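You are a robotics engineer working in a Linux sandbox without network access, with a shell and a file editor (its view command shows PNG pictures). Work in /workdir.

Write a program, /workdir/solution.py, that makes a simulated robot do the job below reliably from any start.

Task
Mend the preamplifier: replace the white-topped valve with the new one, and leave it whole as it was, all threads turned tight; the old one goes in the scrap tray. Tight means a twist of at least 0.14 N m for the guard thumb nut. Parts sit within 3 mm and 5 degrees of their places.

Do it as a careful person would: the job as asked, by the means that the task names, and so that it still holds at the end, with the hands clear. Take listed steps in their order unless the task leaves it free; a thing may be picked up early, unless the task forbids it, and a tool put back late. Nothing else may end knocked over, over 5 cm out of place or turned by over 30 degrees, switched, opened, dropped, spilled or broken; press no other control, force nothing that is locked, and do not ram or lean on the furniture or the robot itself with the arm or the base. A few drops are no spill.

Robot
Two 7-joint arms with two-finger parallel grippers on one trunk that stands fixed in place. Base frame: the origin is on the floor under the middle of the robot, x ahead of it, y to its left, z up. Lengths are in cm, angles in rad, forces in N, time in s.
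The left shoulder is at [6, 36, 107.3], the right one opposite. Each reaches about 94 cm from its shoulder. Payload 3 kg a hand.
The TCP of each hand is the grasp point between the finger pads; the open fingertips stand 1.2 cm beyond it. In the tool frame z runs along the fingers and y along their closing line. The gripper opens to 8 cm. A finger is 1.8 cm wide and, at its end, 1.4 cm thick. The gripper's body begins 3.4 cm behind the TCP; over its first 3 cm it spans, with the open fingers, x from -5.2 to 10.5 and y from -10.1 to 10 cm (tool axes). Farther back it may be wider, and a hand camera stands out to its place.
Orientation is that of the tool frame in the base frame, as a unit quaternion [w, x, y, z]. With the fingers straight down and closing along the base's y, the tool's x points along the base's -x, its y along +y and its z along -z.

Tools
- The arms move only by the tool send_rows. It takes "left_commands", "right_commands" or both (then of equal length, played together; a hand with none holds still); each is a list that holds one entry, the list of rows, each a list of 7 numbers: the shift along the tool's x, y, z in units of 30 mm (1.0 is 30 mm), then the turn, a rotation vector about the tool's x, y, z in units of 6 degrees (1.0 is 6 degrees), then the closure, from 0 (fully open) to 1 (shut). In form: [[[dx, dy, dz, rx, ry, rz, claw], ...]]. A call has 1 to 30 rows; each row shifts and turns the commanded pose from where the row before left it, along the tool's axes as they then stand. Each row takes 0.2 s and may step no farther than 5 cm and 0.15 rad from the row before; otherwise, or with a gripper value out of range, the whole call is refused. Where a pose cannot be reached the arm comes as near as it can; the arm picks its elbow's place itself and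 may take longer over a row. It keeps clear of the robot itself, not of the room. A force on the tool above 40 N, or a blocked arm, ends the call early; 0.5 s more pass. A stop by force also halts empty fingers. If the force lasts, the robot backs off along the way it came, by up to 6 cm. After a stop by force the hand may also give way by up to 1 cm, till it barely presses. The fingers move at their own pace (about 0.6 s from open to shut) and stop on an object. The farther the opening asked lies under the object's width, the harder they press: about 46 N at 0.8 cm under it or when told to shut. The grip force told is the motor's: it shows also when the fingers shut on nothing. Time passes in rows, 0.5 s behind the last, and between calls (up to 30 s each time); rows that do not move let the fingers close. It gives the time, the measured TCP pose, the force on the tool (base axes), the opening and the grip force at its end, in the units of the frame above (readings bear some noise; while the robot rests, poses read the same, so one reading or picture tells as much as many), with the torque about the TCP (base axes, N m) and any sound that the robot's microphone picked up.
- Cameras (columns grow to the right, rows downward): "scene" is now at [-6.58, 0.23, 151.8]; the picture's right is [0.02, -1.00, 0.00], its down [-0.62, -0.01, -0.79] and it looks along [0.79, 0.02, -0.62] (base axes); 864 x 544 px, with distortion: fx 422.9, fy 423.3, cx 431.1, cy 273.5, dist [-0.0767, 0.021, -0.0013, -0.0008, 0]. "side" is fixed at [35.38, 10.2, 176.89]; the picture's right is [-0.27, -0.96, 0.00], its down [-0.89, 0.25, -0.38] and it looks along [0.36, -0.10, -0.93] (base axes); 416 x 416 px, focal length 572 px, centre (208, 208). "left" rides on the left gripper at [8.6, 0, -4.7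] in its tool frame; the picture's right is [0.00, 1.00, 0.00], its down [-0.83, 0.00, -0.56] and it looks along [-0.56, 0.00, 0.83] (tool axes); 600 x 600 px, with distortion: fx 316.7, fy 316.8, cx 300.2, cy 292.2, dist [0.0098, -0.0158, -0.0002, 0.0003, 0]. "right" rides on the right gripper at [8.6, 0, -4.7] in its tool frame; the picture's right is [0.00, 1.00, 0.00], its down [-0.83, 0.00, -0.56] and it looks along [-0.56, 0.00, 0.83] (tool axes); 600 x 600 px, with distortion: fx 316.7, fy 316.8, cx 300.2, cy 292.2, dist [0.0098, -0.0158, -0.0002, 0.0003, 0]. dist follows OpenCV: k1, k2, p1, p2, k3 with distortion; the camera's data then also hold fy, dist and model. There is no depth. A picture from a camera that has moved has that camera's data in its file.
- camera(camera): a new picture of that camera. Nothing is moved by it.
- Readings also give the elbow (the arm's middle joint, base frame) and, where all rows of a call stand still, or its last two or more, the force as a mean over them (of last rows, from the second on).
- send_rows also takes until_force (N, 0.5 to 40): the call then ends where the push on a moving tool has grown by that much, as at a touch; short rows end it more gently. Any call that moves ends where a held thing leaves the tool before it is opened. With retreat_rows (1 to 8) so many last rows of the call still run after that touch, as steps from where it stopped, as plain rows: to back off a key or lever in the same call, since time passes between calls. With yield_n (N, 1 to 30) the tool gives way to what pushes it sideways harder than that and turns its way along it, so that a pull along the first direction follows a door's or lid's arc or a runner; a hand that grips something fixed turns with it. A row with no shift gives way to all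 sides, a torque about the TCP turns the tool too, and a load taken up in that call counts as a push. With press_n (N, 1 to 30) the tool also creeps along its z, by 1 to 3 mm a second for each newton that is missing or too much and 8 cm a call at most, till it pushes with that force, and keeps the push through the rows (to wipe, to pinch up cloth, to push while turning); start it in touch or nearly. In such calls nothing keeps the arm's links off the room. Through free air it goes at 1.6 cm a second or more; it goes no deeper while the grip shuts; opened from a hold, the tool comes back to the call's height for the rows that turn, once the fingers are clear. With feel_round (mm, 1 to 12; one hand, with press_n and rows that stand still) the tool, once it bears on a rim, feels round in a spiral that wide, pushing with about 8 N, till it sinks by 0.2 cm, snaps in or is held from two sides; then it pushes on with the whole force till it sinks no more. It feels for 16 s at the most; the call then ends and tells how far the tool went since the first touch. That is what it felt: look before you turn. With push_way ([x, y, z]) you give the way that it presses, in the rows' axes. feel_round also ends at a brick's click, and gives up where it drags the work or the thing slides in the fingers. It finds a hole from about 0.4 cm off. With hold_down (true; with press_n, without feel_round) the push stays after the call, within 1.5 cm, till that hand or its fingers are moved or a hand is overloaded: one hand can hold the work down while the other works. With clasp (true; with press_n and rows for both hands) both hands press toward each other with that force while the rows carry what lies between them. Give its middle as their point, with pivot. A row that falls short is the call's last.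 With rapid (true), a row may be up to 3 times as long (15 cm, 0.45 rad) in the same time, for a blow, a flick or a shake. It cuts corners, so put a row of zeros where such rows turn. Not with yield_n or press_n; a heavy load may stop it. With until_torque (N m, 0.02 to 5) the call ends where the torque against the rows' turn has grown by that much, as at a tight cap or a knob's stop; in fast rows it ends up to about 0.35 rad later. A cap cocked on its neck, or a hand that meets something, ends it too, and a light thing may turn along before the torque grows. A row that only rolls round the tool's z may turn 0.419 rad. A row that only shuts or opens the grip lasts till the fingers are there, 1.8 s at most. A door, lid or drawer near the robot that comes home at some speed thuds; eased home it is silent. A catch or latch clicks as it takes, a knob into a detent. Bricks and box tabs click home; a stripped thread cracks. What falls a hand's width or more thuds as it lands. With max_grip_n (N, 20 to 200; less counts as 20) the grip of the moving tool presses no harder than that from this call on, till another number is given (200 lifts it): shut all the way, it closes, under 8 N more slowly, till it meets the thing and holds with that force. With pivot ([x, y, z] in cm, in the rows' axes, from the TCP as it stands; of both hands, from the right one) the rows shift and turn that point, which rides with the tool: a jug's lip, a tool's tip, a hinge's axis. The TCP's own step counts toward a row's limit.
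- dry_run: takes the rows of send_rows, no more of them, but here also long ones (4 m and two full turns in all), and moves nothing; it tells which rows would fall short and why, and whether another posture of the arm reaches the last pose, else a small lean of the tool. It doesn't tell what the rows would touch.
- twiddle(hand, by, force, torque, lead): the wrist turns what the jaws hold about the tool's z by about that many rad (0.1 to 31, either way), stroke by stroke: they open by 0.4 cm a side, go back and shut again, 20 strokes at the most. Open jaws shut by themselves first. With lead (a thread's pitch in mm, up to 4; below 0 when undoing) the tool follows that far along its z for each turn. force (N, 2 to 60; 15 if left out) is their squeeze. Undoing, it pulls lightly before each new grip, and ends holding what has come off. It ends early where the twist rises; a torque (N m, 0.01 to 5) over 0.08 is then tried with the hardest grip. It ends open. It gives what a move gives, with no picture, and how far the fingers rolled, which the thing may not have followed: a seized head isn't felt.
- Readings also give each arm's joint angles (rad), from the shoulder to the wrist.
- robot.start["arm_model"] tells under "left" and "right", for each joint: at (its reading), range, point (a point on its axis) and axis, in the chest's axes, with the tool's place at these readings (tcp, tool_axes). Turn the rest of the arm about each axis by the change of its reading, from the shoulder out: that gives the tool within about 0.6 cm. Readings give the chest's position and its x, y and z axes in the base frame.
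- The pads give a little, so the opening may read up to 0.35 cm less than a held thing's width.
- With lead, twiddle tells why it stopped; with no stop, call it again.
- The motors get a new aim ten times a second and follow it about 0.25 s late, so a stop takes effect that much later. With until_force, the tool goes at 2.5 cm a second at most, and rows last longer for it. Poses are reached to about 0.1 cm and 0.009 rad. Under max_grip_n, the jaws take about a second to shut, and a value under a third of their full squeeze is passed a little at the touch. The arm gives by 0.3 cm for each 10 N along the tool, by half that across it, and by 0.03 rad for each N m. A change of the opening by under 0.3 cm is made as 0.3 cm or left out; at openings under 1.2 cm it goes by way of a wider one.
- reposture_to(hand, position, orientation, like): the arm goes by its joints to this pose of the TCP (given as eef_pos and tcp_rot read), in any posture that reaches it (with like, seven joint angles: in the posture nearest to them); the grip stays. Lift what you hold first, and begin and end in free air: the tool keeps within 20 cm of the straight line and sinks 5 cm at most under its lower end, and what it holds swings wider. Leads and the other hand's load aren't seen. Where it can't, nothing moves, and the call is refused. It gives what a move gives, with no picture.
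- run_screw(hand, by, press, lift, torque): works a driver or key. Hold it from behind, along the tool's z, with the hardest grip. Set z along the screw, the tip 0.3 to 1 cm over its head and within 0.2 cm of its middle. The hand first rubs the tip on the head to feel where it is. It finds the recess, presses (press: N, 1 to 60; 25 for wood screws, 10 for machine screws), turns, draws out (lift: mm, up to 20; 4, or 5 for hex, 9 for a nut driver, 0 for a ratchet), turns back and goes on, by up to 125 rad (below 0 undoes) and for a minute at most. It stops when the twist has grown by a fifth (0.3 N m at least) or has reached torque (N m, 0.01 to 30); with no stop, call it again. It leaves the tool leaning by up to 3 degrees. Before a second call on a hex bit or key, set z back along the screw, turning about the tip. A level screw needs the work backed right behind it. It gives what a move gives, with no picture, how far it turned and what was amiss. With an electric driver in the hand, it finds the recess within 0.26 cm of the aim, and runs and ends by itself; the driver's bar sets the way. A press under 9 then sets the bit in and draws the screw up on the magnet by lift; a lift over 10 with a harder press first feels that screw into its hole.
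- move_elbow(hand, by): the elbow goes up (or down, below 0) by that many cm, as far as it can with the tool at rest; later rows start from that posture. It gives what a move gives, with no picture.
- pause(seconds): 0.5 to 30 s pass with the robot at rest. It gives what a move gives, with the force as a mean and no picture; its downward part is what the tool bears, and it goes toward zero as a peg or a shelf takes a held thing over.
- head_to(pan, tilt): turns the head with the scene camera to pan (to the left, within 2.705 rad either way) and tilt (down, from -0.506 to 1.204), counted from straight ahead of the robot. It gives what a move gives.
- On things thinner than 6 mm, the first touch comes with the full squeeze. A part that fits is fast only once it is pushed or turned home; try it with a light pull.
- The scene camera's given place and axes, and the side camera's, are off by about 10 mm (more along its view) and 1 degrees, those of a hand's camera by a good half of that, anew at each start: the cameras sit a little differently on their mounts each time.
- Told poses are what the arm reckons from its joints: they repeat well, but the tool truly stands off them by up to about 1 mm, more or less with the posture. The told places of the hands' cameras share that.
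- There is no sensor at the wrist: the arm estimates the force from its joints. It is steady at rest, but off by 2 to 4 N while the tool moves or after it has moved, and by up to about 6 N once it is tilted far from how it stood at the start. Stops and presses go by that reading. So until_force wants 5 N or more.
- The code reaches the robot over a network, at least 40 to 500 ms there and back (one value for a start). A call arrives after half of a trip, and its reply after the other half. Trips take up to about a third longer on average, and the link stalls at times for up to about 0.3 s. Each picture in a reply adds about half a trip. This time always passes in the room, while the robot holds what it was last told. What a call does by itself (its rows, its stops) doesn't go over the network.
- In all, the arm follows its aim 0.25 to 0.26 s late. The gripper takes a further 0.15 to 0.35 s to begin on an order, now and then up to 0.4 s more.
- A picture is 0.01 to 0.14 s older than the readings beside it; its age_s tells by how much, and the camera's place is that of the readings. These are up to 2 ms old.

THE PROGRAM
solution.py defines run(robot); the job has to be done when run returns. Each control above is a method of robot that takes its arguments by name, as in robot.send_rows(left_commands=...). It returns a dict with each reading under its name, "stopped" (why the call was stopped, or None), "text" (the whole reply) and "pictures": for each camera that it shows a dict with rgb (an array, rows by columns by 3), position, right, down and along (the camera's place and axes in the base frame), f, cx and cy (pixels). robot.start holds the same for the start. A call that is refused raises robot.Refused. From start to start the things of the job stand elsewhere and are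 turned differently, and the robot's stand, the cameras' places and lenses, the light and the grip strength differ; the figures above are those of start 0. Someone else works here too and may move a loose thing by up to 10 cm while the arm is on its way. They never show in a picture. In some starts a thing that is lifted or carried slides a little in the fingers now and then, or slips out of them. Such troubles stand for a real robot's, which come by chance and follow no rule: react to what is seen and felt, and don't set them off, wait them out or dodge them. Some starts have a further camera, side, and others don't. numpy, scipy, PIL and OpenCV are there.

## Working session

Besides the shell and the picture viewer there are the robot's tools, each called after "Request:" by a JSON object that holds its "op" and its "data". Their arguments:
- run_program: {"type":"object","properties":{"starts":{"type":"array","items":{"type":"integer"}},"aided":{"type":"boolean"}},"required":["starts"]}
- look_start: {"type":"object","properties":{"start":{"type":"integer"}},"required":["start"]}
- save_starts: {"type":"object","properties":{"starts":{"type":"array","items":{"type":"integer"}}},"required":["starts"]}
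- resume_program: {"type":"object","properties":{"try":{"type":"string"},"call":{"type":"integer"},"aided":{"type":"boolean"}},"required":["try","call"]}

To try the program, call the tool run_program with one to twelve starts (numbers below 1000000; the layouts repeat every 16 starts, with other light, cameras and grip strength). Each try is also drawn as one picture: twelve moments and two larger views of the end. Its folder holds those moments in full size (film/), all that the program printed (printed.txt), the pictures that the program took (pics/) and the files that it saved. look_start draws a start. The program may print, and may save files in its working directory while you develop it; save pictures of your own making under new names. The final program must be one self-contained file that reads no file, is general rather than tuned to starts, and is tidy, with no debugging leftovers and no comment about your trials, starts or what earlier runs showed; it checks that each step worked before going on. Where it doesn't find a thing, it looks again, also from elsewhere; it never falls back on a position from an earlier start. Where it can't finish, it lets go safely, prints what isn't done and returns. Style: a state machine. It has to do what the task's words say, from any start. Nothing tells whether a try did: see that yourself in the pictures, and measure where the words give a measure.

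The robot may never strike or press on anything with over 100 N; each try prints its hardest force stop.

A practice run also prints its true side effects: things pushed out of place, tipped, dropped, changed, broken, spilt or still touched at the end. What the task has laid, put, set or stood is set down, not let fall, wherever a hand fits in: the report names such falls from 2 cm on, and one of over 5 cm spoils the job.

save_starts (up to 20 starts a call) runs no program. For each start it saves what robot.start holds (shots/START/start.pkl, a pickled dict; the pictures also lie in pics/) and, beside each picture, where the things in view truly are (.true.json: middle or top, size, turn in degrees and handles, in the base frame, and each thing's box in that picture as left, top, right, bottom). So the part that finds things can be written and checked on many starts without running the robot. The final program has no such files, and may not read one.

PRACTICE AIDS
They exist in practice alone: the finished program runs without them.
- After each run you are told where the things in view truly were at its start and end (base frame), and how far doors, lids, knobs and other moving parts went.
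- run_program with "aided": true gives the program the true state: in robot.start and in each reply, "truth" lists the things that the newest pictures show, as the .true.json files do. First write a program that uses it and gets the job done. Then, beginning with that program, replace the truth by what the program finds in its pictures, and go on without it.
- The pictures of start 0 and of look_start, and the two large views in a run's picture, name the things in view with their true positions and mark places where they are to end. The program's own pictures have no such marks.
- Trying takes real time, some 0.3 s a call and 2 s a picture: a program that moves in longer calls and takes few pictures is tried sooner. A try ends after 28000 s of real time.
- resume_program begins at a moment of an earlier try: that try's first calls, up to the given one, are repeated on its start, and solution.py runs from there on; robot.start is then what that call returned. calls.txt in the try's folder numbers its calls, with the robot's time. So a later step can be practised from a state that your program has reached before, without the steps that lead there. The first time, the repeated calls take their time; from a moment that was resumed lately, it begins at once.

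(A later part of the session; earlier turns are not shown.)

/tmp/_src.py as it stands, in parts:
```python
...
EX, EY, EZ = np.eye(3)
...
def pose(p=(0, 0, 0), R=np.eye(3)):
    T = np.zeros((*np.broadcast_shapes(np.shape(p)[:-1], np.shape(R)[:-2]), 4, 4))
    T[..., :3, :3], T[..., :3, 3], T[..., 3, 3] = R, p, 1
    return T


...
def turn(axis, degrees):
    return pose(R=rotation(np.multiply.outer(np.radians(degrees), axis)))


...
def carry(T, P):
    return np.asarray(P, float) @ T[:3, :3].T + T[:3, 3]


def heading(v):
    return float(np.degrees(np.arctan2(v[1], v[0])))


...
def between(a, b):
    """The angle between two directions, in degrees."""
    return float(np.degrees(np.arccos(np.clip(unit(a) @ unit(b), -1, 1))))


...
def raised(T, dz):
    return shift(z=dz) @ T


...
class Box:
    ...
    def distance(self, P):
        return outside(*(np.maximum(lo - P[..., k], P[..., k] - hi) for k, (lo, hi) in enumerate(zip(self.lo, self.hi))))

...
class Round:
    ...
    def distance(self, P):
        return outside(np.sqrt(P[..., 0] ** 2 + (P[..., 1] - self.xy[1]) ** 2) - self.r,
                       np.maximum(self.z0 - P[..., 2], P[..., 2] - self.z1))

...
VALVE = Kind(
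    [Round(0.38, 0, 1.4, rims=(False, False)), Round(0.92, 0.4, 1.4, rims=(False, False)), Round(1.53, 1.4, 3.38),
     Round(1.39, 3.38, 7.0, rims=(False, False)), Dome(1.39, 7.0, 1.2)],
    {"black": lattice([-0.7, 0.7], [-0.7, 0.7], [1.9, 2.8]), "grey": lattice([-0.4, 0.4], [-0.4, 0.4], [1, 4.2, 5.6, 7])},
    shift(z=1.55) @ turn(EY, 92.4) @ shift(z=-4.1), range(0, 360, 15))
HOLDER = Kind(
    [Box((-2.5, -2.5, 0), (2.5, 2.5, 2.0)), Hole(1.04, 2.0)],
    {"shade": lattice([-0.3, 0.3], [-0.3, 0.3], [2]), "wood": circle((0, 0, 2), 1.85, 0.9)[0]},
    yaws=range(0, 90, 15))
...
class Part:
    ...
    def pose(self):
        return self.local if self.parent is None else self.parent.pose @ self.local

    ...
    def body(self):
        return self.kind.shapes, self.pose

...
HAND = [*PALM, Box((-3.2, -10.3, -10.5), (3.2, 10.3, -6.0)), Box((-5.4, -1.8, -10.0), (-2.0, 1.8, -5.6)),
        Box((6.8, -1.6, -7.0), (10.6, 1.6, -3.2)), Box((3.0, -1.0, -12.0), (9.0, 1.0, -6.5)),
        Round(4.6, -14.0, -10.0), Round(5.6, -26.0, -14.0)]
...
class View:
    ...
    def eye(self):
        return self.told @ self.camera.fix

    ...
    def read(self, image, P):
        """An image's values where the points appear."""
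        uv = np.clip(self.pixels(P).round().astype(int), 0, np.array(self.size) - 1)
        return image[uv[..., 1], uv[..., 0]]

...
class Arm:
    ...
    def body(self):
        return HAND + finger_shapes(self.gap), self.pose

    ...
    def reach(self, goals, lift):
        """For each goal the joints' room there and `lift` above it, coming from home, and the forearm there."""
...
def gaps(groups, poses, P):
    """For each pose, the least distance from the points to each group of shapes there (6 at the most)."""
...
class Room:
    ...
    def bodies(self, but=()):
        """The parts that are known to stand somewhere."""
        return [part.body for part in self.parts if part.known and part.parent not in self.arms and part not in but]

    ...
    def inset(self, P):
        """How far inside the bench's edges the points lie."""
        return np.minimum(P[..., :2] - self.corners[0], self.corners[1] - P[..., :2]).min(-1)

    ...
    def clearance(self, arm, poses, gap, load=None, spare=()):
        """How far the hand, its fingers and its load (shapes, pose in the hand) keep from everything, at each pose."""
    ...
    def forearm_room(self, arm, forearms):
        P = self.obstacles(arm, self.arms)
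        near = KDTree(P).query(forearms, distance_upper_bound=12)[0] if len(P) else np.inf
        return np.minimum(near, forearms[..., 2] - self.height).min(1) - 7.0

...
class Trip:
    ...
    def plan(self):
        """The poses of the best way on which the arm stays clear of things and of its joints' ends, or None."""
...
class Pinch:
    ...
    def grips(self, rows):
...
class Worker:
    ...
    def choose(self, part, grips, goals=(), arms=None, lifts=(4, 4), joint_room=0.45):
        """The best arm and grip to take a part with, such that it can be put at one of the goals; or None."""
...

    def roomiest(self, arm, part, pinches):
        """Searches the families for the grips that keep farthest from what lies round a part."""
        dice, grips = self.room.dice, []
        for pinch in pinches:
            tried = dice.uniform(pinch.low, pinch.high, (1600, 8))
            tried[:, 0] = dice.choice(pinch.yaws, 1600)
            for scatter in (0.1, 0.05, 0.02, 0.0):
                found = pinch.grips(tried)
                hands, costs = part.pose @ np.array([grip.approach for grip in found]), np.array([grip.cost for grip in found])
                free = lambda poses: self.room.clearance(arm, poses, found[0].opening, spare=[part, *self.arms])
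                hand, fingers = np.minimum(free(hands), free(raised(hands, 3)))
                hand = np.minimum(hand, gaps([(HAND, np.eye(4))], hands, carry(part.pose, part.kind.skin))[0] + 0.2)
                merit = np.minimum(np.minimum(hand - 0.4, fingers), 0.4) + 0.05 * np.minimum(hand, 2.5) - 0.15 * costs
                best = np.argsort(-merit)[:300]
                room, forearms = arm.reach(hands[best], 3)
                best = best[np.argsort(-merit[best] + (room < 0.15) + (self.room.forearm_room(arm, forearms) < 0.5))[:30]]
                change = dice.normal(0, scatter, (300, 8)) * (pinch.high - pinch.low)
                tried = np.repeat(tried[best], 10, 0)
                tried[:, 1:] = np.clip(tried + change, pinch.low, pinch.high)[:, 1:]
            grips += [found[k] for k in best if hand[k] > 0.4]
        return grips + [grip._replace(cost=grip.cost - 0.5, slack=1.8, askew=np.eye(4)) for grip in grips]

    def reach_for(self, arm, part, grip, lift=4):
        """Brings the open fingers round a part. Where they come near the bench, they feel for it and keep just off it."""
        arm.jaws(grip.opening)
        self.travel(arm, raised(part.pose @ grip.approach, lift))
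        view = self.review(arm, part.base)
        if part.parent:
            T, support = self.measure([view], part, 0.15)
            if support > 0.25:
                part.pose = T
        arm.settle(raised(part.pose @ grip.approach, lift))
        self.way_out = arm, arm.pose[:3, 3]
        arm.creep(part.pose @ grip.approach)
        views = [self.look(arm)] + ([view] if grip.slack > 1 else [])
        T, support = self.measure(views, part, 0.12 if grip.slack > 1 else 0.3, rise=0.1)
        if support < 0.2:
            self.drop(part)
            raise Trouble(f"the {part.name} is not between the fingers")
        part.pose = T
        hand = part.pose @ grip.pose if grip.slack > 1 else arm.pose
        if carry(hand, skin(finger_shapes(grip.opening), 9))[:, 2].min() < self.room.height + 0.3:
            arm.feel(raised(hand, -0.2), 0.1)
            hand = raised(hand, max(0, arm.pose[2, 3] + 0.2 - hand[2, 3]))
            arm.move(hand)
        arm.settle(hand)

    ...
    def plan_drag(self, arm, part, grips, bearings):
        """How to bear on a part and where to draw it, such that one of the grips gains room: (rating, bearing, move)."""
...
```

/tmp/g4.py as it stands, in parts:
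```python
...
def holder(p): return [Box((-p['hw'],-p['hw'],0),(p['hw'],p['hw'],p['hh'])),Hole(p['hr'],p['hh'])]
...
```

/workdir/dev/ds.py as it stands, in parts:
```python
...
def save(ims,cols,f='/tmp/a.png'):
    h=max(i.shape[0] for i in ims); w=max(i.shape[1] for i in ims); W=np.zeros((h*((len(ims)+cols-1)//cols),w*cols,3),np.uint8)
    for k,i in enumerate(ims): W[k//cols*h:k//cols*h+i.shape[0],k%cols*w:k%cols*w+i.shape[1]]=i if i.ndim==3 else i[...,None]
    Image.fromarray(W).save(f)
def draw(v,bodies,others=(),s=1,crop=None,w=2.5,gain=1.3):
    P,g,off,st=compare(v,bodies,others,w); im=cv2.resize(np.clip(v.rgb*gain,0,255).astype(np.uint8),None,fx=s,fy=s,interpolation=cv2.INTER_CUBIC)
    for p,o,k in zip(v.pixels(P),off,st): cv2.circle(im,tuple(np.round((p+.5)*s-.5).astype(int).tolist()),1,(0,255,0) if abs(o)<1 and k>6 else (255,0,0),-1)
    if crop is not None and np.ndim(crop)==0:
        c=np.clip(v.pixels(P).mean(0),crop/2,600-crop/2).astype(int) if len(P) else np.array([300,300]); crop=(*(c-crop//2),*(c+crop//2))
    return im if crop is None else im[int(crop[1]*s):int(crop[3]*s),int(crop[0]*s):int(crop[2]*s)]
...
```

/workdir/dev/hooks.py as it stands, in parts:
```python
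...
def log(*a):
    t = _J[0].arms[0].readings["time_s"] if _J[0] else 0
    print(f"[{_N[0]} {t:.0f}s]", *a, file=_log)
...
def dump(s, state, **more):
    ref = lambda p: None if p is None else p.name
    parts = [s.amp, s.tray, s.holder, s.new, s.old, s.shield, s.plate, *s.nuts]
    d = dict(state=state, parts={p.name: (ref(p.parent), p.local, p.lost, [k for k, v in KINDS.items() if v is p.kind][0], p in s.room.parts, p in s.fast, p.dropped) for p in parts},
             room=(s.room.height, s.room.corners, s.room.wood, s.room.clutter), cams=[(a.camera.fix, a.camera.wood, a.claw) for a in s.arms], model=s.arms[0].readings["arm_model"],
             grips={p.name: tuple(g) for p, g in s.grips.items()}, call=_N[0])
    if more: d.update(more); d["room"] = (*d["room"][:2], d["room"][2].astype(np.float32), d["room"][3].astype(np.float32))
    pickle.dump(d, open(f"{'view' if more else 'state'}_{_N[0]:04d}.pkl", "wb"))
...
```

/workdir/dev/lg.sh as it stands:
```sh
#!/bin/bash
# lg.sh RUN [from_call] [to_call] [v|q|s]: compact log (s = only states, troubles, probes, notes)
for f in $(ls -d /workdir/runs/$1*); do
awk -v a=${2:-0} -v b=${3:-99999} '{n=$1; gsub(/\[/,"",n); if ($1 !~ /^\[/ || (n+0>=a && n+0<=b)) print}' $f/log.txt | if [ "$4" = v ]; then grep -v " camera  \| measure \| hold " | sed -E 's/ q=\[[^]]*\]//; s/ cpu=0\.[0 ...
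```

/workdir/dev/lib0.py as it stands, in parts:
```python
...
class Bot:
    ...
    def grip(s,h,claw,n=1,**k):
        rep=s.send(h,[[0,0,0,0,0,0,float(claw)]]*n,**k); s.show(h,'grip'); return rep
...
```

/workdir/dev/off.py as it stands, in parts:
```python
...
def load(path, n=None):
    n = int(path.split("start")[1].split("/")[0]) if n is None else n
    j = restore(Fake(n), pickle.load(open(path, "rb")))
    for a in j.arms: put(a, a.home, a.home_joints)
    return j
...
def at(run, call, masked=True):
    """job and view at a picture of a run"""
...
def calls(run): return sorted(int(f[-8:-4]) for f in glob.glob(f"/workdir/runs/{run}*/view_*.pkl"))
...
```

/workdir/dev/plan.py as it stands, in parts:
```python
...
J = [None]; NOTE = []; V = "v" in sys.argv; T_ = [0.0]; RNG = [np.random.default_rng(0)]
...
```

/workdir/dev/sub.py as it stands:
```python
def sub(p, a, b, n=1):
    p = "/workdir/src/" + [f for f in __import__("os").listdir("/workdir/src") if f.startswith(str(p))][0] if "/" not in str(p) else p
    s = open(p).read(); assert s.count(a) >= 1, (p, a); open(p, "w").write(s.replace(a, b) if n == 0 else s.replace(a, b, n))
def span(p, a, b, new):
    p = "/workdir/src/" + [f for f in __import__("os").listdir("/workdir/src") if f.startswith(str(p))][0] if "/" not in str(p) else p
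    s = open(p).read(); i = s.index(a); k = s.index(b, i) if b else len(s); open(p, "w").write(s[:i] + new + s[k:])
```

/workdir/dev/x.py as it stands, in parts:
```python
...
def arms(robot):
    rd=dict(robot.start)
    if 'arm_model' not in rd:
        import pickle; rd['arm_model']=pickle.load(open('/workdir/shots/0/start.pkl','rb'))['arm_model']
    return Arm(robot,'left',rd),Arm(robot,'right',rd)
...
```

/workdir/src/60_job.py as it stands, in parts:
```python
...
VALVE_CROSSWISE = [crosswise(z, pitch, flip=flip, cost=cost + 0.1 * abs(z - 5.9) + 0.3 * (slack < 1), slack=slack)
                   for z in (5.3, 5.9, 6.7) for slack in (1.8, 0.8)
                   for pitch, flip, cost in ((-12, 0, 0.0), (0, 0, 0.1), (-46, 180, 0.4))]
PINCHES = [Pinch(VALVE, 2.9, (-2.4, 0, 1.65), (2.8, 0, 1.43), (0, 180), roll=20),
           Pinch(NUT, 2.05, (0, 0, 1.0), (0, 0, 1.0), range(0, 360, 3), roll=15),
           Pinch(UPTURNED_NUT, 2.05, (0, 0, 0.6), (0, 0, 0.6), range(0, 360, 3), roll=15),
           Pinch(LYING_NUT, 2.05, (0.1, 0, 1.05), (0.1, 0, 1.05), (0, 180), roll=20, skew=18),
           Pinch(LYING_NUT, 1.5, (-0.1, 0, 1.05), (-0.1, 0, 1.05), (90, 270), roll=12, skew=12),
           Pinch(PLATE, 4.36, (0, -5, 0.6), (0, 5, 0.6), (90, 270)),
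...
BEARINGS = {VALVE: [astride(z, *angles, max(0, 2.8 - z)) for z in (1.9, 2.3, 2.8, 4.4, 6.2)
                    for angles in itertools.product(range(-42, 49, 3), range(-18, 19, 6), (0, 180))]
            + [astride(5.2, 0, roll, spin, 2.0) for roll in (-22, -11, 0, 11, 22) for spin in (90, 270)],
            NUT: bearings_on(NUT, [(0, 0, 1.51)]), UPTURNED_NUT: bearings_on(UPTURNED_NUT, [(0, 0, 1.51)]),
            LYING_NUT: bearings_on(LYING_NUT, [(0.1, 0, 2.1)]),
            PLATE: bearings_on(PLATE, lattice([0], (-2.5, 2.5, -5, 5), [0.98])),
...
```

```bash
cd /workdir; grep -n "passed its limit\|40 N" runs/041_start107/log.txt | sed -E 's/ q=\[[^]]*\]//; s/  +/ /g' | cut -c1-260; W=200 dev/lg.sh 041_start102 34 52 q | sed -E 's/ q=\[[^]]*\]//; s/  +/ /g' | cut -c1-170; grep "DRAG\|seek new" runs/041_start102/log.txt | cut -c1-100; cat > /tmp/t.py <<'E'
exec(open("/workdir/dev/off.py").read())
cs=calls("041_start102"); ims=[]
for c in [c for c in cs if c>=36][:3]+[cs[-1]]:
    j,arm,v=at("041_start102",c); ims.append(draw(v,[j.new.body,j.holder.body],[j.amp.body],crop=400))
save(ims,4)
E
OMP_NUM_THREADS=1 python /tmp/t.py
```

```text
86:[61 109s] l send_rows 4 {'until_force': 6.0} p=[59.46 40.21 81.46] yaw=-150.7 lean=48.3 F=[-0.7 0. 3.2] Mz=0.20 gap=4.43 cpu=0.1 stopped in row 3: the force on the tool passed its limit at 40 N (the readings are from after the stop)
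[34 52s] r camera p=[ 73.26 2.9 106.42] yaw=129.9 lean=11.9 F=[0.5 1.6 0.2] Mz=-0.19 gap=8.0 cpu=0.0
[34 52s] calibrated n=7 amp [71.02 10.08 79.99] -0.06 fix [ 0.25 0.03 -1.22] [-0.61 -0.14 -0.4 ] 
[34 52s] calibrated n=7 amp [71.02 10.08 79.97] -0.04 fix [ 0.24 0.01 -1.19] [-0.63 -0.12 -0.41] 
[34 52s] calibrated n=9 amp [71.04 10.02 79.97] 0.16 fix [-0.02 0.82 -1.05] [-0.14 -0.05 -0.09] 
[34 52s] measure preamplifier sup=0.77 d=[-0.01 -0.02 0. ] at [71.04 10. 79.97] 0.13 
[34 52s] seek scrap tray True TRAY [ 83.86 -18.54 79.97] 
[34 52s] seek holder True HOLDER [73.02 26.3 79.97] 
[34 52s] seek new valve True VALVE [67.92 21.64 81.69] 
[34 52s] STATE STAND_VALVE
[34 52s] choose new valve None
[34 52s] choose new valve None
[34 52s] choose new valve None
[34 52s] choose new valve None
[34 52s] DRAG new valve at [ 0.46 10.53 1.56]
[35 65s] l send_rows 1 p=[ 48.04 35.98 118.3 ] yaw=-0.0 lean=0.2 F=[ 0. -0.1 -0.4] Mz=0.02 gap=1.45 cpu=11.9
[36 70s] r send_rows 20 p=[ 47.97 -36.09 118.25] yaw=-0.2 lean=0.2 F=[ 0.4 2.4 -0.3] Mz=0.08 gap=8.0 cpu=0.1
[37 74s] l send_rows 16 p=[70.64 20.86 86.41] yaw=-16.7 lean=36.5 F=[ 0.3 -0.6 -1.5] Mz=-0.17 gap=1.45 cpu=0.1
[38 74s] l camera p=[70.64 20.86 86.41] yaw=-16.7 lean=36.5 F=[ 0.3 -0.6 -1.5] Mz=-0.17 gap=1.45 cpu=0.0
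[38 74s] measure holder sup=0.86 d=[-0.01 -0. 0. ] at [73.01 26.3 79.97] 57.89 
[38 74s] measure new valve sup=0.59 d=[-0.08 -0.01 0. ] at [67.84 21.63 81.69] 163.03 
[39 76s] l send_rows 4 {'until_force': 6.0} p=[70.64 20.69 84.99] yaw=-17.3 lean=36.6 F=[ 0.5 -1.7 -1.5] Mz=-0.08 gap=1.45 cpu=0.1
[40 78s] l send_rows 16 {'until_force': 6.0} p=[70.64 20.84 84.49] yaw=-17.3 lean=36.6 F=[ 1.1 -0.7 -0.3] Mz=-0.10 gap=1.45 cpu=0.0 stopped in row 10:
[41 79s] l send_rows 3 {'press_n': 7, 'push_way': [0.5955661450327514, 0.001483148672661888, 0.8033049029856862]} p=[70.65 20.81 84.4 ] yaw=-17.3 lean=36.9 F=[0.8 0. 7.1]
[42 81s] l send_rows 5 {'press_n': 7, 'push_way': [0.6005760739421486, 0.0005297001896926307, 0.7995674448262283]} p=[70.07 21.05 84.41] yaw=-17.3 lean=36.9 F=[ 2. -1.1 8
[43 82s] l send_rows 5 {'press_n': 7, 'push_way': [0.6005760739421486, 0.0005297001896926307, 0.7995674448262283]} p=[69.45 21.34 84.44] yaw=-17.3 lean=37.0 F=[ 1.2 -3. 8
[44 84s] l send_rows 5 {'press_n': 7, 'push_way': [0.6020737260448286, 0.00024370925485897588, 0.798440460530587]} p=[68.79 21.73 83.68] yaw=-17.3 lean=36.6 F=[ 1.2 -0.6 
[45 86s] l send_rows 4 p=[68.69 21.73 86.34] yaw=-17.3 lean=36.6 F=[ 0.4 -0.7 -2.6] Mz=-0.19 gap=1.45 cpu=0.0
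[46 87s] l send_rows 1 p=[68.69 21.72 86.35] yaw=-16.8 lean=36.6 F=[-0.2 -0.8 -2.4] Mz=-0.14 gap=5.04 cpu=0.0
[46 87s] TROUBLE STAND_VALVE: the new valve had to be drawn out
[47 89s] l send_rows 10 p=[58.08 32.18 99.82] yaw=-0.3 lean=10.5 F=[ 0.3 -0.6 -0.8] Mz=-0.10 gap=5.04 cpu=0.1
[48 89s] l camera p=[58.08 32.18 99.82] yaw=-0.3 lean=10.5 F=[ 0.3 -0.6 -0.8] Mz=-0.10 gap=5.04 cpu=0.0
[49 92s] l send_rows 8 p=[ 48.1 35.94 118.39] yaw=-0.1 lean=0.3 F=[-0.4 -0.4 -0.2] Mz=-0.16 gap=5.04 cpu=0.1
[50 94s] r send_rows 10 p=[ 58.23 -13.23 99.95] yaw=-0.4 lean=9.9 F=[-0.3 0.4 -0.1] Mz=-0.07 gap=8.0 cpu=0.1
[51 94s] r camera p=[ 58.23 -13.23 99.95] yaw=-0.4 lean=9.9 F=[-0.3 0.4 -0.1] Mz=-0.07 gap=8.0 cpu=0.0
[51 94s] measure preamplifier sup=0.81 d=[-0.02 0.06 0. ] at [71.02 10.06 79.97] 0.16 
[51 94s] measure scrap tray sup=0.78 d=[0.09 0.01 0. ] at [ 83.95 -18.53 79.97] 79.84 
[51 94s] measure holder sup=0.91 d=[ 0.01 -0.01 0. ] at [73.02 26.29 79.97] 58.32 
[51 94s] seek new valve True VALVE [68.46 22.03 81.69] 
[51 94s] STATE STAND_VALVE
[51 94s] choose new valve None
[51 94s] choose new valve None
[51 94s] choose new valve None
[51 94s] choose new valve None
[51 94s] DRAG new valve at [ 0.91 10.58 1.56]
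[52 102s] l send_rows 1 p=[ 48.14 35.94 118.37] yaw=-0.1 lean=0.5 F=[ 0.3 -1.3 -0.8] Mz=-0.15 gap=1.45 cpu=6.1
[34 52s]   seek new valve True VALVE [67.92 21.64 81.69] 
[34 52s]   DRAG new valve at [ 0.46 10.53  1.56]
[51 94s]   seek new valve True VALVE [68.46 22.03 81.69] 
[51 94s]   DRAG new valve at [ 0.91 10.58  1.56]
[69 129s]   seek new valve True VALVE [68.25 21.36 81.69] 
[69 129s]   DRAG new valve at [ 0.86 10.36  1.56]
[90 178s]   seek new valve True VALVE [68.58 21.44 81.69] 
[90 178s]   DRAG new valve at [ 1.27 10.61  1.56]
[110 224s]   seek new valve True VALVE [68.27 22.06 81.69] 
[110 224s]   DRAG new valve at [ 0.91 11.34  1.56]
[130 272s]   seek new valve True VALVE [68.78 21.53 81.69] 
[130 272s]   DRAG new valve at [ 1.43 10.75  1.56]
[150 319s]   seek new valve True VALVE [69.4  21.35 81.69] 
[150 319s]   DRAG new valve at [ 2.05 10.48  1.56]
[168 360s]   seek new valve True VALVE [69.57 21.74 81.69] 
[168 360s]   DRAG new valve at [ 2.13 10.62  1.56]
[186 401s]   seek new valve True VALVE [69.83 21.94 81.69] 
[186 401s]   DRAG new valve at [ 2.48 11.    1.56]
[204 443s]   seek new valve True VALVE [70.04 21.92 81.69] 
[204 443s]   DRAG new valve at [ 2.68 11.12  1.56]
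[224 486s]   seek new valve True VALVE [70.02 21.91 81.69] 
[224 486s]   DRAG new valve at [ 2.63 10.94  1.56]
[244 530s]   seek new valve True VALVE [70.3  21.78 81.69] 
[244 530s]   DRAG new valve at [ 2.92 10.92  1.56]
[250 542s]   DRAG new valve at [ 2.92 10.89  1.56]
[256 556s]   DRAG new valve at [ 2.96 10.93  1.56]
[262 569s]   DRAG new valve at [ 2.9  10.98  1.56]
```

View /tmp/a.png

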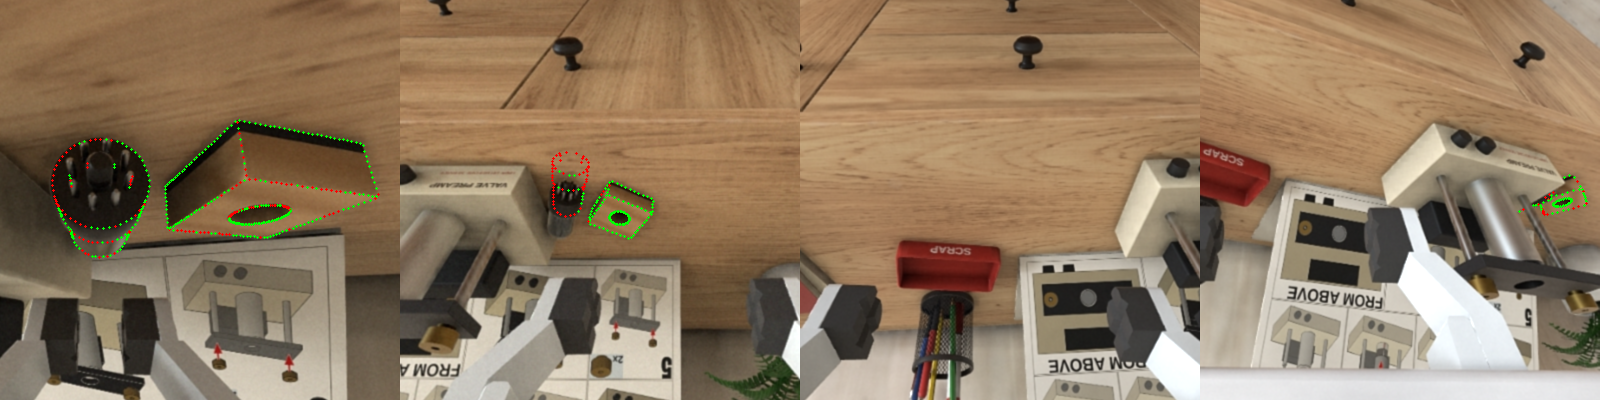

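```bash
cd /workdir; grep -c DRAG runs/*/log.txt | grep -v ":0"; cat dev/x_drag.py; for r in $(grep -l "DRAG.*valve" runs/0[23]*/log.txt runs/040*/log.txt); do echo $r; grep -A28 "DRAG.*valve" $r | grep "DRAG\|press_n\|seek.*valve" | sed -E 's/ q=\[[^]]*\]//; s/  +/ /g; s/\{[^}]*\}//; s/Mz.*//' | cut -c1-140 | head -16; done
```

```text
runs/039_start72/log.txt:13
runs/039_start80/log.txt:1
runs/039_start86/log.txt:1
runs/040_start87/log.txt:1
runs/040_start88/log.txt:15
runs/040_start89/log.txt:15
runs/040_start90/log.txt:6
runs/040_start92/log.txt:2
runs/040_start94/log.txt:16
runs/040_start95/log.txt:13
runs/040_start96/log.txt:11
runs/041_start102/log.txt:15
arm, v = j.arms[0], j.new
def tv(tag):
    j.look(arm); log(tag, [(t["centre"], t["yaw"], t["tilt"]) for t in arm.readings["truth"] if t["name"] == "valve"])
over = np.sqrt(1.53 ** 2 - 0.7 ** 2)
hand = crosswise(2.8, 0, 0, short=over).pose @ turn(EY, 40) @ shift(0.9, 0, -1.2) @ turn(EZ, 180)
arm.jaws(1.4); j.travel(arm, raised(v.pose @ hand, 3)); j.review(arm, v); arm.settle(raised(v.pose @ hand, 3)); tv("before")
arm.creep(raised(v.pose @ hand, 0.5)); arm.feel(raised(v.pose @ hand, -0.9), 0.1); tv("touched")
arm.press(7, 3); tv("pressed")
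move = -unit(v.pose[:3, 2] * (1, 1, 0))
for k in range(2):
    arm.play(path(arm.pose, pose(2 * move) @ arm.pose, cm=0.2)[0], press_n=7, push_way=(-arm.pose[2, :3]).tolist()); tv("dragged")
arm.move(raised(arm.pose, 3)); tv("up")
raise SystemExit
runs/039_start86/log.txt
[34 51s] DRAG new valve at [ 0.49 10.49 1.56]
[42 80s] l send_rows 3  p=[70.7 20.76 84.49] yaw=-16.7 lean=36.6 F=[-0.5 0.5 6.9] 
[43 81s] l send_rows 5  p=[70.16 21. 84.46] yaw=-16.6 lean=36.8 F=[3.7 0.8 8.1] 
[44 83s] l send_rows 5  p=[69.54 21.29 84.57] yaw=-16.6 lean=36.8 F=[3.8 1.4 8.9] 
[45 85s] l send_rows 5  p=[68.88 21.57 84.61] yaw=-16.8 lean=36.8 F=[ 1.6 -1.2 7.5] 
[46 86s] l send_rows 5  p=[68.17 21.83 84.57] yaw=-17.1 lean=36.6 F=[ 1.3 -0.8 5.7] 
[47 88s] l send_rows 5  p=[67.56 22.16 84.01] yaw=-17.0 lean=36.4 F=[ 0. -1.2 1.8] 
[54 98s] seek new valve True VALVE [67.17 21.6 81.54] ERR [-0.07 -0.13 -0.13] yaw 172.6/66.0 tilt 92.4/93
runs/040_start90/log.txt
[203 755s] DRAG old valve at [ 10.21 -20.23 1.56]
[210 777s] r send_rows 3  p=[78.82 -9.41 83.77] yaw=-15.9 lean=2.3 F=[-2.9 0.2 7.4] 
[211 779s] r send_rows 5  p=[78.07 -9.04 83.79] yaw=-16.1 lean=2.9 F=[ 3.1 -1.2 6.2] 
[212 780s] r send_rows 5  p=[77.16 -8.64 83.79] yaw=-16.1 lean=2.9 F=[ 2.9 -0.7 6.3] 
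[213 782s] r send_rows 5  p=[76.31 -8.22 83.8 ] yaw=-16.1 lean=3.0 F=[ 4.1 -2.3 7.4] 
[214 784s] r send_rows 5  p=[75.44 -7.86 83.79] yaw=-16.1 lean=3.0 F=[ 4.3 -1.6 7.7] 
[215 785s] r send_rows 5  p=[74.46 -7.41 83.79] yaw=-16.0 lean=3.0 F=[ 5. -1. 7.6] 
[221 794s] seek old valve True VALVE [80.75 -9.31 81.73] ERR [ 0.12 -0.05 0.05] yaw -16.4/-109.0 tilt 92.4/93
[279 901s] DRAG new valve at [2.61 9.56 1.56]
[285 914s] l send_rows 3  p=[72.32 20.47 84.14] yaw=-89.1 lean=22.4 F=[1.8 1.2 6.4] 
[286 916s] l send_rows 5  p=[71.62 20.65 84.1 ] yaw=-89.1 lean=22.4 F=[4.3 1.3 5.8] 
[287 918s] l send_rows 5  p=[70.93 20.82 83.99] yaw=-89.0 lean=22.4 F=[4. 1.5 5.8] 
[288 919s] l send_rows 5  p=[70.25 20.9 83.97] yaw=-89.0 lean=22.4 F=[3.2 1.9 7.5] 
[289 921s] l send_rows 5  p=[69.52 20.97 83.96] yaw=-89.0 lean=22.4 F=[2.3 0. 4.6] 
[290 923s] l send_rows 5  p=[68.79 21.11 83.9 ] yaw=-89.0 lean=22.4 F=[1.3 1.9 6.5] 
[304 948s] DRAG new valve at [-0.89 9.72 1.56]
runs/040_start94/log.txt
[179 685s] DRAG old valve at [ 1.78 -12.77 1.56]
[188 711s] l send_rows 3  p=[70.17 -8.06 84.05] yaw=-176.7 lean=44.5 F=[-0.9 1.6 6.4] 
[189 713s] l send_rows 5  p=[69.27 -7.83 84.03] yaw=-176.5 lean=44.6 F=[ 1.4 -2. 7.4] 
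[190 714s] l send_rows 5  p=[68.3 -7.38 84.07] yaw=-176.5 lean=44.6 F=[ 0.3 -1.5 4.9] 
[191 716s] l send_rows 5  p=[67.48 -6.72 83.27] yaw=-176.7 lean=44.5 F=[ 1.2 -0.2 -0.6] 
[199 733s] seek old valve True VALVE [78.19 -7.11 81.68] ERR [-0.01 -0.14 0.01] yaw 0.4/-86.0 tilt 92.4/93
[259 837s] DRAG new valve at [ 8.69 15.96 1.56]
[264 849s] DRAG new valve at [ 8.75 15.92 1.56]
[270 863s] DRAG new valve at [ 8.8 15.9 1.56]
[276 876s] DRAG new valve at [ 8.8 15.87 1.56]
[282 888s] DRAG new valve at [ 8.74 15.93 1.56]
[288 901s] DRAG new valve at [ 8.8 15.92 1.56]
[294 914s] DRAG new valve at [ 8.75 15.93 1.56]
[300 926s] DRAG new valve at [ 8.67 15.99 1.56]
[306 939s] DRAG new valve at [ 8.67 15.96 1.56]
[312 952s] DRAG new valve at [ 8.73 15.94 1.56]
```

```bash
cd /workdir; cat > /tmp/t.py <<'E'
import glob,re,collections,numpy as np
rows=collections.defaultdict(dict)
for f in sorted(glob.glob("/workdir/runs/0[2-4]*/log.txt")):
    n=int(f.split("start")[1].split("/")[0]); t=open(f).read()
    if "STATE SURVEY" not in t: continue
    t=t.split("STATE STAND_VALVE")[0]
    g=lambda pat: np.array(re.findall(pat,t)[-1].split(),float) if re.findall(pat,t) else None
    a=g(r"calibrated n=\d+ amp \[(.*?)\]"); v=g(r"seek new valve True \w* ?\[(.*?)\]"); h=g(r"seek holder True \w* ?\[(.*?)\]")
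    if a is None or v is None or h is None: continue
    rows[n%16][n]=f"{n}: amp {a[0]:.0f},{a[1]:.0f} v {v[0]-a[0]:.1f},{v[1]-a[1]:.1f} h {h[0]-a[0]:.1f},{h[1]-a[1]:.1f}"
for k in sorted(rows): print(k, " | ".join(rows[k].values()))
E
python /tmp/t.py
```

```text
0 0: amp 76,5 v -3.8,13.4 h 2.4,13.8 | 32: amp 76,5 v -3.8,13.4 h 2.4,13.8 | 48: amp 76,5 v -3.7,13.4 h 2.4,13.8 | 64: amp 76,5 v -3.8,13.5 h 2.4,13.8 | 80: amp 76,5 v -3.8,13.4 h 2.4,13.8 | 96: amp 76,5 v -3.8,13.4 h 2.4,13.8
1 33: amp 66,20 v 7.1,19.4 h 3.2,13.9 | 49: amp 66,20 v 7.1,19.1 h 3.2,13.8 | 65: amp 66,20 v 7.1,19.3 h 3.2,13.9 | 97: amp 66,20 v 7.1,19.1 h 3.2,13.8
2 34: amp 76,5 v 9.2,18.5 h -1.4,18.6 | 66: amp 76,5 v 9.3,18.7 h -1.5,18.6 | 82: amp 76,5 v 9.2,18.7 h -1.5,18.7 | 98: amp 76,5 v 9.2,18.4 h -1.4,18.6
3 3: amp 76,15 v 1.8,27.8 h 7.9,13.7 | 35: amp 76,15 v 1.8,27.9 h 7.8,13.7 | 51: amp 76,15 v 1.9,27.8 h 7.8,13.7
4 36: amp 76,5 v 6.4,21.4 h 2.0,13.3 | 52: amp 76,5 v 6.5,21.3 h 2.1,13.3 | 100: amp 76,5 v 6.3,21.5 h 2.0,13.3
5 37: amp 71,10 v -2.0,21.1 h 1.0,13.8 | 53: amp 71,10 v -2.1,21.1 h 1.0,13.9 | 101: amp 71,10 v -2.1,21.1 h 1.0,13.8
6 38: amp 71,10 v -3.1,11.6 h 2.0,16.3 | 54: amp 71,10 v -3.1,11.6 h 2.0,16.3 | 70: amp 71,10 v -3.1,11.7 h 2.0,16.3 | 86: amp 71,10 v -3.1,11.6 h 2.0,16.3 | 102: amp 71,10 v -3.1,11.6 h 2.0,16.3
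7 39: amp 66,10 v 3.3,-15.8 h -2.5,13.4 | 55: amp 66,10 v 3.2,-15.6 h -2.5,13.4 | 71: amp 66,10 v 3.3,-15.6 h -2.5,13.4 | 87: amp 66,10 v 3.2,-15.6 h -2.5,13.4 | 103: amp 66,10 v 3.3,-15.6 h -2.5,13.4
8 40: amp 76,15 v 1.0,21.2 h 2.9,14.3 | 56: amp 76,15 v 1.0,21.2 h 2.9,14.3 | 72: amp 76,15 v 0.8,21.3 h 2.9,14.3 | 88: amp 76,15 v 1.2,21.3 h 3.0,14.4 | 104: amp 76,15 v 1.0,21.3 h 2.9,14.4
9 41: amp 71,-0 v -2.0,28.9 h 2.5,13.5 | 57: amp 71,0 v -2.1,28.8 h 2.5,13.5 | 73: amp 71,0 v -2.0,28.8 h 2.5,13.5 | 89: amp 71,0 v -2.1,28.9 h 2.4,13.6 | 105: amp 71,-0 v -2.1,28.8 h 2.5,13.6
10 42: amp 71,10 v -0.9,19.4 h 1.6,15.1 | 58: amp 71,10 v -1.0,19.4 h 1.6,15.1 | 74: amp 71,10 v -1.0,19.4 h 1.6,15.1 | 90: amp 71,10 v -1.0,19.5 h 1.6,15.1 | 106: amp 71,10 v -1.1,19.6 h 1.6,15.2
11 43: amp 61,15 v -2.0,23.1 h 4.7,16.7 | 59: amp 61,15 v -1.9,23.2 h 4.7,16.7 | 75: amp 61,15 v -1.9,23.1 h 4.7,16.7 | 91: amp 61,15 v -2.0,23.2 h 4.6,16.7 | 107: amp 61,15 v -2.0,23.2 h 4.6,16.7
12 44: amp 76,10 v 2.7,22.8 h 1.3,13.8 | 60: amp 76,10 v 2.7,22.8 h 1.3,13.7 | 76: amp 76,10 v 2.8,22.8 h 1.2,13.7 | 92: amp 76,10 v 2.8,22.8 h 1.3,13.7 | 108: amp 76,10 v 2.7,22.8 h 1.3,13.8
13 45: amp 71,15 v -5.9,23.9 h 4.5,16.6 | 61: amp 71,15 v -5.9,23.9 h 4.5,16.6 | 77: amp 71,15 v -5.9,23.9 h 4.4,16.6 | 93: amp 71,15 v -5.9,23.9 h 4.5,16.6 | 109: amp 71,15 v -6.0,23.9 h 4.4,16.6
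14 46: amp 71,5 v -0.2,24.5 h 0.4,14.1 | 62: amp 71,5 v -0.1,24.4 h 0.4,14.1 | 78: amp 71,5 v -0.2,24.5 h 0.4,14.1 | 94: amp 71,5 v -0.1,24.4 h 0.5,14.1 | 110: amp 71,5 v -0.1,24.5 h 0.4,14.1
15 63: amp 76,5 v 10.4,17.8 h -0.1,18.2 | 79: amp 76,5 v 10.4,17.8 h -0.1,18.2 | 95: amp 76,5 v 10.3,17.7 h -0.2,18.2 | 111: amp 76,5 v 10.3,17.8 h -0.2,18.3
```

```bash
cd /workdir; grep "new valve\|TROUBLE" runs/038_start70/log.txt | grep -v measure | head -8 | cut -c1-150; cat > /tmp/t.py <<'E'
exec(open("/workdir/dev/off.py").read())
j=load("/workdir/runs/041_start102/state_0034.pkl"); part=j.new; arm=j.arms[0]; self=j
pinch=PINCHES[0]; dice=np.random.default_rng(0)
for yaw in (0,180):
  for lo,hi in ((-45,-20),(-20,10),(10,35),(35,55),(55,80)):
    low,high=pinch.low.copy(),pinch.high.copy(); low[2],high[2]=lo,hi
    tried=dice.uniform(low,high,(2500,8)); tried[:,0]=yaw
    for scatter in (0.1,0.05,0.03,0.02,0.01,0):
        found=pinch.grips(tried); hands=part.pose@np.array([g.approach for g in found])
        free = lambda poses: self.room.clearance(arm, poses, found[0].opening, spare=[part, *self.arms])
        hand, fingers = free(hands); h3,f3=free(raised(hands,3))
        own=gaps([(HAND, np.eye(4))], hands, carry(part.pose, part.kind.skin))[0] + 0.2
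        merit=np.minimum(np.minimum(hand,own)-0.4,fingers)
        best=np.argsort(-merit)[:30]
        k=best[0]; res=(tried[k].copy(),hand[k],own[k],fingers[k],h3[k],f3[k],arm.reach(hands[k:k+1],3)[0][0])
        tried=np.repeat(tried[best],10,0); tried[:,1:]=np.clip(tried+dice.normal(0,scatter,(300,8))*(high-low),low,high)[:,1:]
    print(yaw,lo,hi,res[0],np.array(res[1:]))
print(part.pose, part.kind.rest)
E
OMP_NUM_THREADS=1 python /tmp/t.py
```

```text
[34 49s]   seek new valve True VALVE [68.02 21.73 81.64] ERR [ 0.02  0.08 -0.04] yaw 162.3/56.0 tilt 92.4/93
[34 49s]   choose new valve None
[34 49s]   choose new valve None
[34 49s]   choose new valve None
[34 49s]   choose new valve None
[53 112s]   seek new valve True VALVE [67.86 20.9  81.64] ERR [-0.    0.02 -0.04] yaw 170.5/-96.0 tilt 92.4/93
[53 112s]   choose new valve None
[53 112s]   choose new valve None
0 -45 -20 [  0.     0.08 -22.   -12.82   0.5    0.8    7.     0.17] [0.68 2.77 0.1  1.06 0.33 0.77]
0 -20 10 [  0.     0.   -15.85 -10.97   0.5    0.84   2.94   0.24] [1.15 2.89 0.16 0.31 0.45 0.89]
0 10 35 [  0.     0.67  17.66 -10.39   0.1    0.57  -5.02   0.37] [-0.6   2.39 -0.64 -2.01 -0.35  0.65]
0 35 55 [  0.     0.1   35.   -17.89   0.24   0.69  -5.4    0.26] [-1.23  1.21 -0.26 -2.2   0.45  0.15]
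0 55 80 [ 0.    0.   55.97  4.59  0.45  0.1  -4.65 -0.34] [-2.42 -0.42 -0.4  -2.62 -0.4  -1.  ]
180 -45 -20 [180.     0.58 -20.98  10.3   -0.2    0.42  -6.97  -0.39] [-0.8   2.09 -0.59 -2.02 -0.31  0.49]
180 -20 10 [180.     0.     9.75  14.51  -0.5    0.79   6.08   0.14] [ 0.39  2.83 -0.03 -0.18  0.52 -1.  ]
180 10 35 [180.     0.    18.86  13.96   0.01   0.81   7.    -0.07] [ 1.56  2.87  0.14  0.53  0.44 -1.  ]
180 35 55 [180.     0.    49.     7.84  -0.44   0.82   4.25  -0.25] [ 1.41  2.95  0.19  2.71  0.23 -1.  ]
180 55 80 [180.     0.    55.06   1.5   -0.45   0.84   2.15  -0.16] [ 0.53  2.8   0.1   2.26  0.12 -1.  ]
[[-0.04  0.29  0.95 67.92]
 [ 0.01  0.96 -0.29 21.64]
 [-1.    0.   -0.04 81.69]
 [ 0.    0.    0.    1.  ]] [[-0.04  0.    1.   -4.1 ]
 [ 0.    1.    0.    0.  ]
 [-1.    0.   -0.04  1.72]
 [ 0.    0.    0.    1.  ]]
```

```bash
cd /workdir; cat dev/mc.py; cat dev/resume.txt; ls dev/x*.py; cat dev/x_topple.py
```

```text
"""coverage of displaced / dropped parts: mc.py LAYOUTS trials"""
_argv = __import__("sys").argv
_s = open("/workdir/dev/plan.py").read(); exec(_s[:_s.index('if __name__ == "__main__"')])
import copy
class Halt(Exception): pass
def upto(j, state, stop):
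    f = getattr(Job, stop.name.lower())
    def h(s): raise Halt
    setattr(Job, stop.name.lower(), h)
    try:
        with contextlib.redirect_stdout(io.StringIO()): j.run(state)
    except Halt: pass
    setattr(Job, stop.name.lower(), f)
    for a in j.arms: put(a, a.home, a.home_joints)
def place(j, part, rng, kind, near, radius):
    for _ in range(300):
        p = near + np.r_[rng.uniform(-1, 1, 2) * radius, 0]; p[2] = j.room.height
        T = pose(p) @ turn(EZ, rng.uniform(0, 360)) @ kind.rest
        others = j.room.bodies([part])
        if part in j.nuts and j.amp.kind.shapes[0].distance(carry(inv(j.amp.pose), p + EZ)) < -0.6: T = raised(T, CHASSIS_TOP + .01)
        P = carry(T, kind.skin)
        if j.room.inset(p) > 1.5 and distance(others, P).min() > 0 and KDTree(j.room.clutter).query(P)[0].min() > 1.0 and KDTree(j.room.clutter[j.room.clutter[:, 2] < j.room.height + 4, :2]).query(P[:, :2])[0].min() > 0.7 and p[0] < j.amp.pose[0, 3] + 12:
            part.kind, part.pose = kind, T; return True
def verdict(j, part, grips):
    if part.kind is part.kinds[0] and j.choose(part, grips, lifts=(4, 0)): return "direct"
    if j.choose(part, UPENDING.get(part.kind, []), lifts=(3, 0)): return "upend"
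    P = [p for p in PINCHES if p.kind is part.kind]
    if any(j.choose(part, j.roomiest(a, part, P), arms=[a], lifts=(3, 0)) for a in sorted(j.arms, key=lambda arm: np.linalg.norm(arm.shoulder - part.middle))): return "aslant"
    return "drag" if max(j.plan_drag(a, part, [g for p in P for g in p.samples], BEARINGS.get(part.kind, []))[0] for a in j.arms) > -np.inf else "NONE"
tot = Counter(); bad = []
for n in eval(_argv[1]):
    J[0] = j = load(f"/workdir/dev/st/{n}.pkl", n); rng = np.random.default_rng(n); st = State.STAND_VALVE; NOTE.clear()
    for stop, part, grips, kinds in ((State.FIT_SHIELD, j.shield, SHIELD_GRIPS, [LYING_SHIELD, SHIELD]), (State.FIT_PLATE, j.plate, PLATE_GRIPS, [PLATE]), (State.TIGHTEN_NUTS, j.nuts[0], NUT_GRIPS, [NUT, LYING_NUT, LYING_NUT, UPTURNED_NUT])):
        upto(j, st, stop); st = stop; T0 = part.pose
        if stop is State.FIT_SHIELD: print(n, " ".join(x for x in NOTE if "@" in x), flush=True)
        for k in range(int(_argv[2])):
            for how in ("moved", "dropped"):
                part.kind, part.pose = part.kinds[0], T0
                if how == "moved": jostle(j, part, rng)
                else:
                    u = rng.uniform(0, 1)
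                    if not place(j, part, rng, kinds[k % len(kinds)], j.amp.pose[:3, 3] * u + T0[:3, 3] * (1 - u), 8): continue
                v = verdict(j, part, grips); name = [a for a, b in KINDS.items() if b is part.kind][0]
                tot[name, how, v] += 1
                if v == "NONE": pickle.dump((n, {p.name: (p.parent and p.parent.name, p.local, [a for a, b in KINDS.items() if b is p.kind][0]) for p in j.room.parts}, part.name), open(f"/tmp/none_{n}_{sum(tot.values())}.pkl", "wb")); print(sum(tot.values()), "   ", n, name, how, (part.middle - j.amp.pose[:3, 3]).round(1), "yaw", round(heading((part.pose @ inv(part.kind.rest))[:3, 0])), flush=True)
        part.kind, part.pose = part.kinds[0], T0
for k in sorted({k[:2] for k in tot}): print(k, {v: tot[(*k, v)] for v in ("direct", "upend", "aslant", "drag", "NONE") if tot[(*k, v)]})
030_start48 192 x_topple.py
030_start54 34
dev/x.py
dev/x_drag.py
dev/x_topple.py
# dev set-up: lay the shield on its side and turn a nut upside down
def tip(part, grips):
    log("SETUP", part.name, j.take(part, grips, lifts=(3, 0)).name); j.park(part); j.recover(State.FIT_SHIELD, Replan())
tip(j.shield, [upending(7, 3.85, s, 0, *l) for s in range(0, 360, 15) for l in ((-44, 46), (70, -20))] )
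tip(j.nuts[1], [upending(0.95, 2.05, s, 0, *l) for s in range(0, 360, 15) for l in ((-20, 52), (52, -20))])
keep = UPENDING[LYING_NUT]; UPENDING[LYING_NUT] = [upending(0.8, 2.05, 0, 90, -20, 50), upending(0.8, 2.05, 180, -90, 50, -20)]
for _ in range(3):
    if j.nuts[1].kind is LYING_NUT: j.rearrange(j.nuts[1], NUT_GRIPS); j.recover(State.FIT_SHIELD, Replan())
UPENDING[LYING_NUT] = keep; log("SETUP DONE")
```

```bash
cd /workdir; cat > /tmp/e.py <<'E'
exec(open("/workdir/dev/sub.py").read())
span(50, "    def roomiest(", "    def reach_for(", '''    def elbow_room_of(self):
        pass

''')
span(50, "    def elbow_room_of(", "    def reach_for(", '''    def roomiest(self, arm, part, pinches):
        """Searches the families for the grips that keep farthest from what lies round a part."""
        dice, grips = self.room.dice, []
        for pinch in pinches:
            tried = dice.uniform(pinch.low, pinch.high, (2400, 8))
            tried[:, 0] = dice.choice(pinch.yaws, len(tried))
            for scatter in np.geomspace(0.2, 0.015, 10):
                found = pinch.grips(tried)
                merit, hand = self.rate_pinches(arm, part, found)
                best = np.argsort(-merit)[:30]
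                if scatter < 0.1 and merit[best[-1]] > 0.35:
                    break
                varied = np.repeat(tried[best], 12, 0)
                varied[:, 1:] = np.clip(dice.normal(varied, scatter * (pinch.high - pinch.low)), pinch.low, pinch.high)[:, 1:]
                tried = np.vstack([tried[best], varied])
            grips += [found[k] for k in best if hand[k] > 0.4]
        return grips + [grip._replace(cost=grip.cost - 0.5, slack=1.8, askew=np.eye(4)) for grip in grips]

    def rate_pinches(self, arm, part, grips):
        """For grips of one width: a rating that goes by their tightest spot, and the room of the hand's body."""
        hands = part.pose @ np.array([grip.approach for grip in grips])
        free = lambda poses: self.room.clearance(arm, poses, grips[0].opening, spare=[part, *self.arms])
        hand, fingers = np.minimum(free(hands), free(raised(hands, 3)))
        hand = np.minimum(hand, gaps([(HAND, np.eye(4))], hands, carry(part.pose, part.kind.skin))[0] + 0.2)
        tightest = np.minimum(hand - 0.4, fingers)
        merit = np.minimum(tightest, 0.4) + (0.05 * np.minimum(hand, 2.5) - [0.15 * grip.cost for grip in grips]) * np.clip(tightest / 0.2, 0.2, 1)
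        best = np.argsort(-merit)[:600]
        room, forearms = arm.reach(hands[best], 3)
        merit[best] += 5 * ((room > 0.15) & (self.room.forearm_room(arm, forearms) > 0.5))
        return merit - 5, hand

''')
E
python /tmp/e.py; cat > dev/mclay.py <<'E'
"""coverage of start layouts with the new valve close to things: mclay.py LAYOUTS trials"""
_argv = __import__("sys").argv
_s = open("/workdir/dev/plan.py").read(); exec(_s[:_s.index('if __name__ == "__main__"')])
tot = Counter()
for n in eval(_argv[1]):
    J[0] = j = load(f"/workdir/dev/st/{n}.pkl", n); rng = np.random.default_rng(n); a0 = j.amp.pose[:3, 3]; tree = KDTree(j.room.clutter)
    for k in range(int(_argv[2])):
        while True:
            j.holder.pose = pose(a0 + (rng.uniform(-3, 8), rng.uniform(13, 19), 0)) @ turn(EZ, rng.uniform(0, 90))
            dy = rng.uniform(9, 22) if rng.random() < 0.85 else -rng.uniform(9, 18)
            j.new.pose = pose(a0 + (rng.uniform(-5, 9), dy, 0)) @ turn(EZ, rng.uniform(0, 360)) @ VALVE.rest
            P, H = carry(j.new.pose, VALVE.skin), carry(j.holder.pose, HOLDER.skin)
            d = distance(j.room.bodies([j.new]), P).min()
            if 0.5 < d < 2.5 and tree.query(P)[0].min() > 1.0 and tree.query(H)[0].min() > 1.0 and j.room.inset(P).min() > 1: break
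        t = time.process_time(); part = j.new; P = [PINCHES[0]]
        if j.choose(part, VALVE_CROSSWISE): v = "direct"
        elif any(j.choose(part, j.roomiest(a, part, P), arms=[a], lifts=(3, 0)) for a in sorted(j.arms, key=lambda arm: np.linalg.norm(arm.shoulder - part.middle))): v = "aslant"
        else:
            r, b, m = max((j.plan_drag(a, part, [g for p in P for g in p.samples], BEARINGS[VALVE]) for a in j.arms), key=lambda p: p[0])
            v = "drag" if r > -np.inf else "NONE"
            print(n, k, v, (part.middle - a0).round(1), "yaw", round(heading(part.pose[:3, 2])), "holder", (j.holder.middle - a0).round(1)[:2], f"d {d:.1f}", *((m, "gap", b.width, "lean", round(between((part.pose @ b.pose)[:3, 2], -EZ))) if b else ()), f"{time.process_time() - t:.0f}s", flush=True)
            pickle.dump((n, j.new.pose, j.holder.pose), open(f"/tmp/lay_{n}_{k}.pkl", "wb"))
        tot[v] += 1
print(tot)
E
cat > /tmp/t.py <<'E'
exec(open("/workdir/dev/off.py").read())
import time
j=load("/workdir/runs/041_start102/state_0034.pkl"); part=j.new; arm=j.arms[0]
for k in range(6):
    t=time.time(); g=j.roomiest(arm,part,[PINCHES[0]]); c=j.choose(part,g,arms=[arm],lifts=(3,0)); print(len(g), c and (between((part.pose@c[1].pose)[:3,2],-EZ), j.room.clearance(arm,(part.pose@c[1].approach)[None],c[1].opening,spare=[part]).T), time.time()-t)
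E
export OMP_NUM_THREADS=1; python /tmp/t.py
```

```text
60 None 5.461284399032593
60 (24.450311126705362, array([[0.83, 0.08]])) 5.591682195663452
60 (23.315947769989837, array([[0.97, 0.09]])) 4.870624542236328
60 (23.540707887938108, array([[1.08, 0.1 ]])) 5.1586689949035645
60 (25.60840079462858, array([[0.88, 0.14]])) 6.022333860397339
60 (24.742168275770467, array([[0.88, 0.11]])) 6.320653438568115
```

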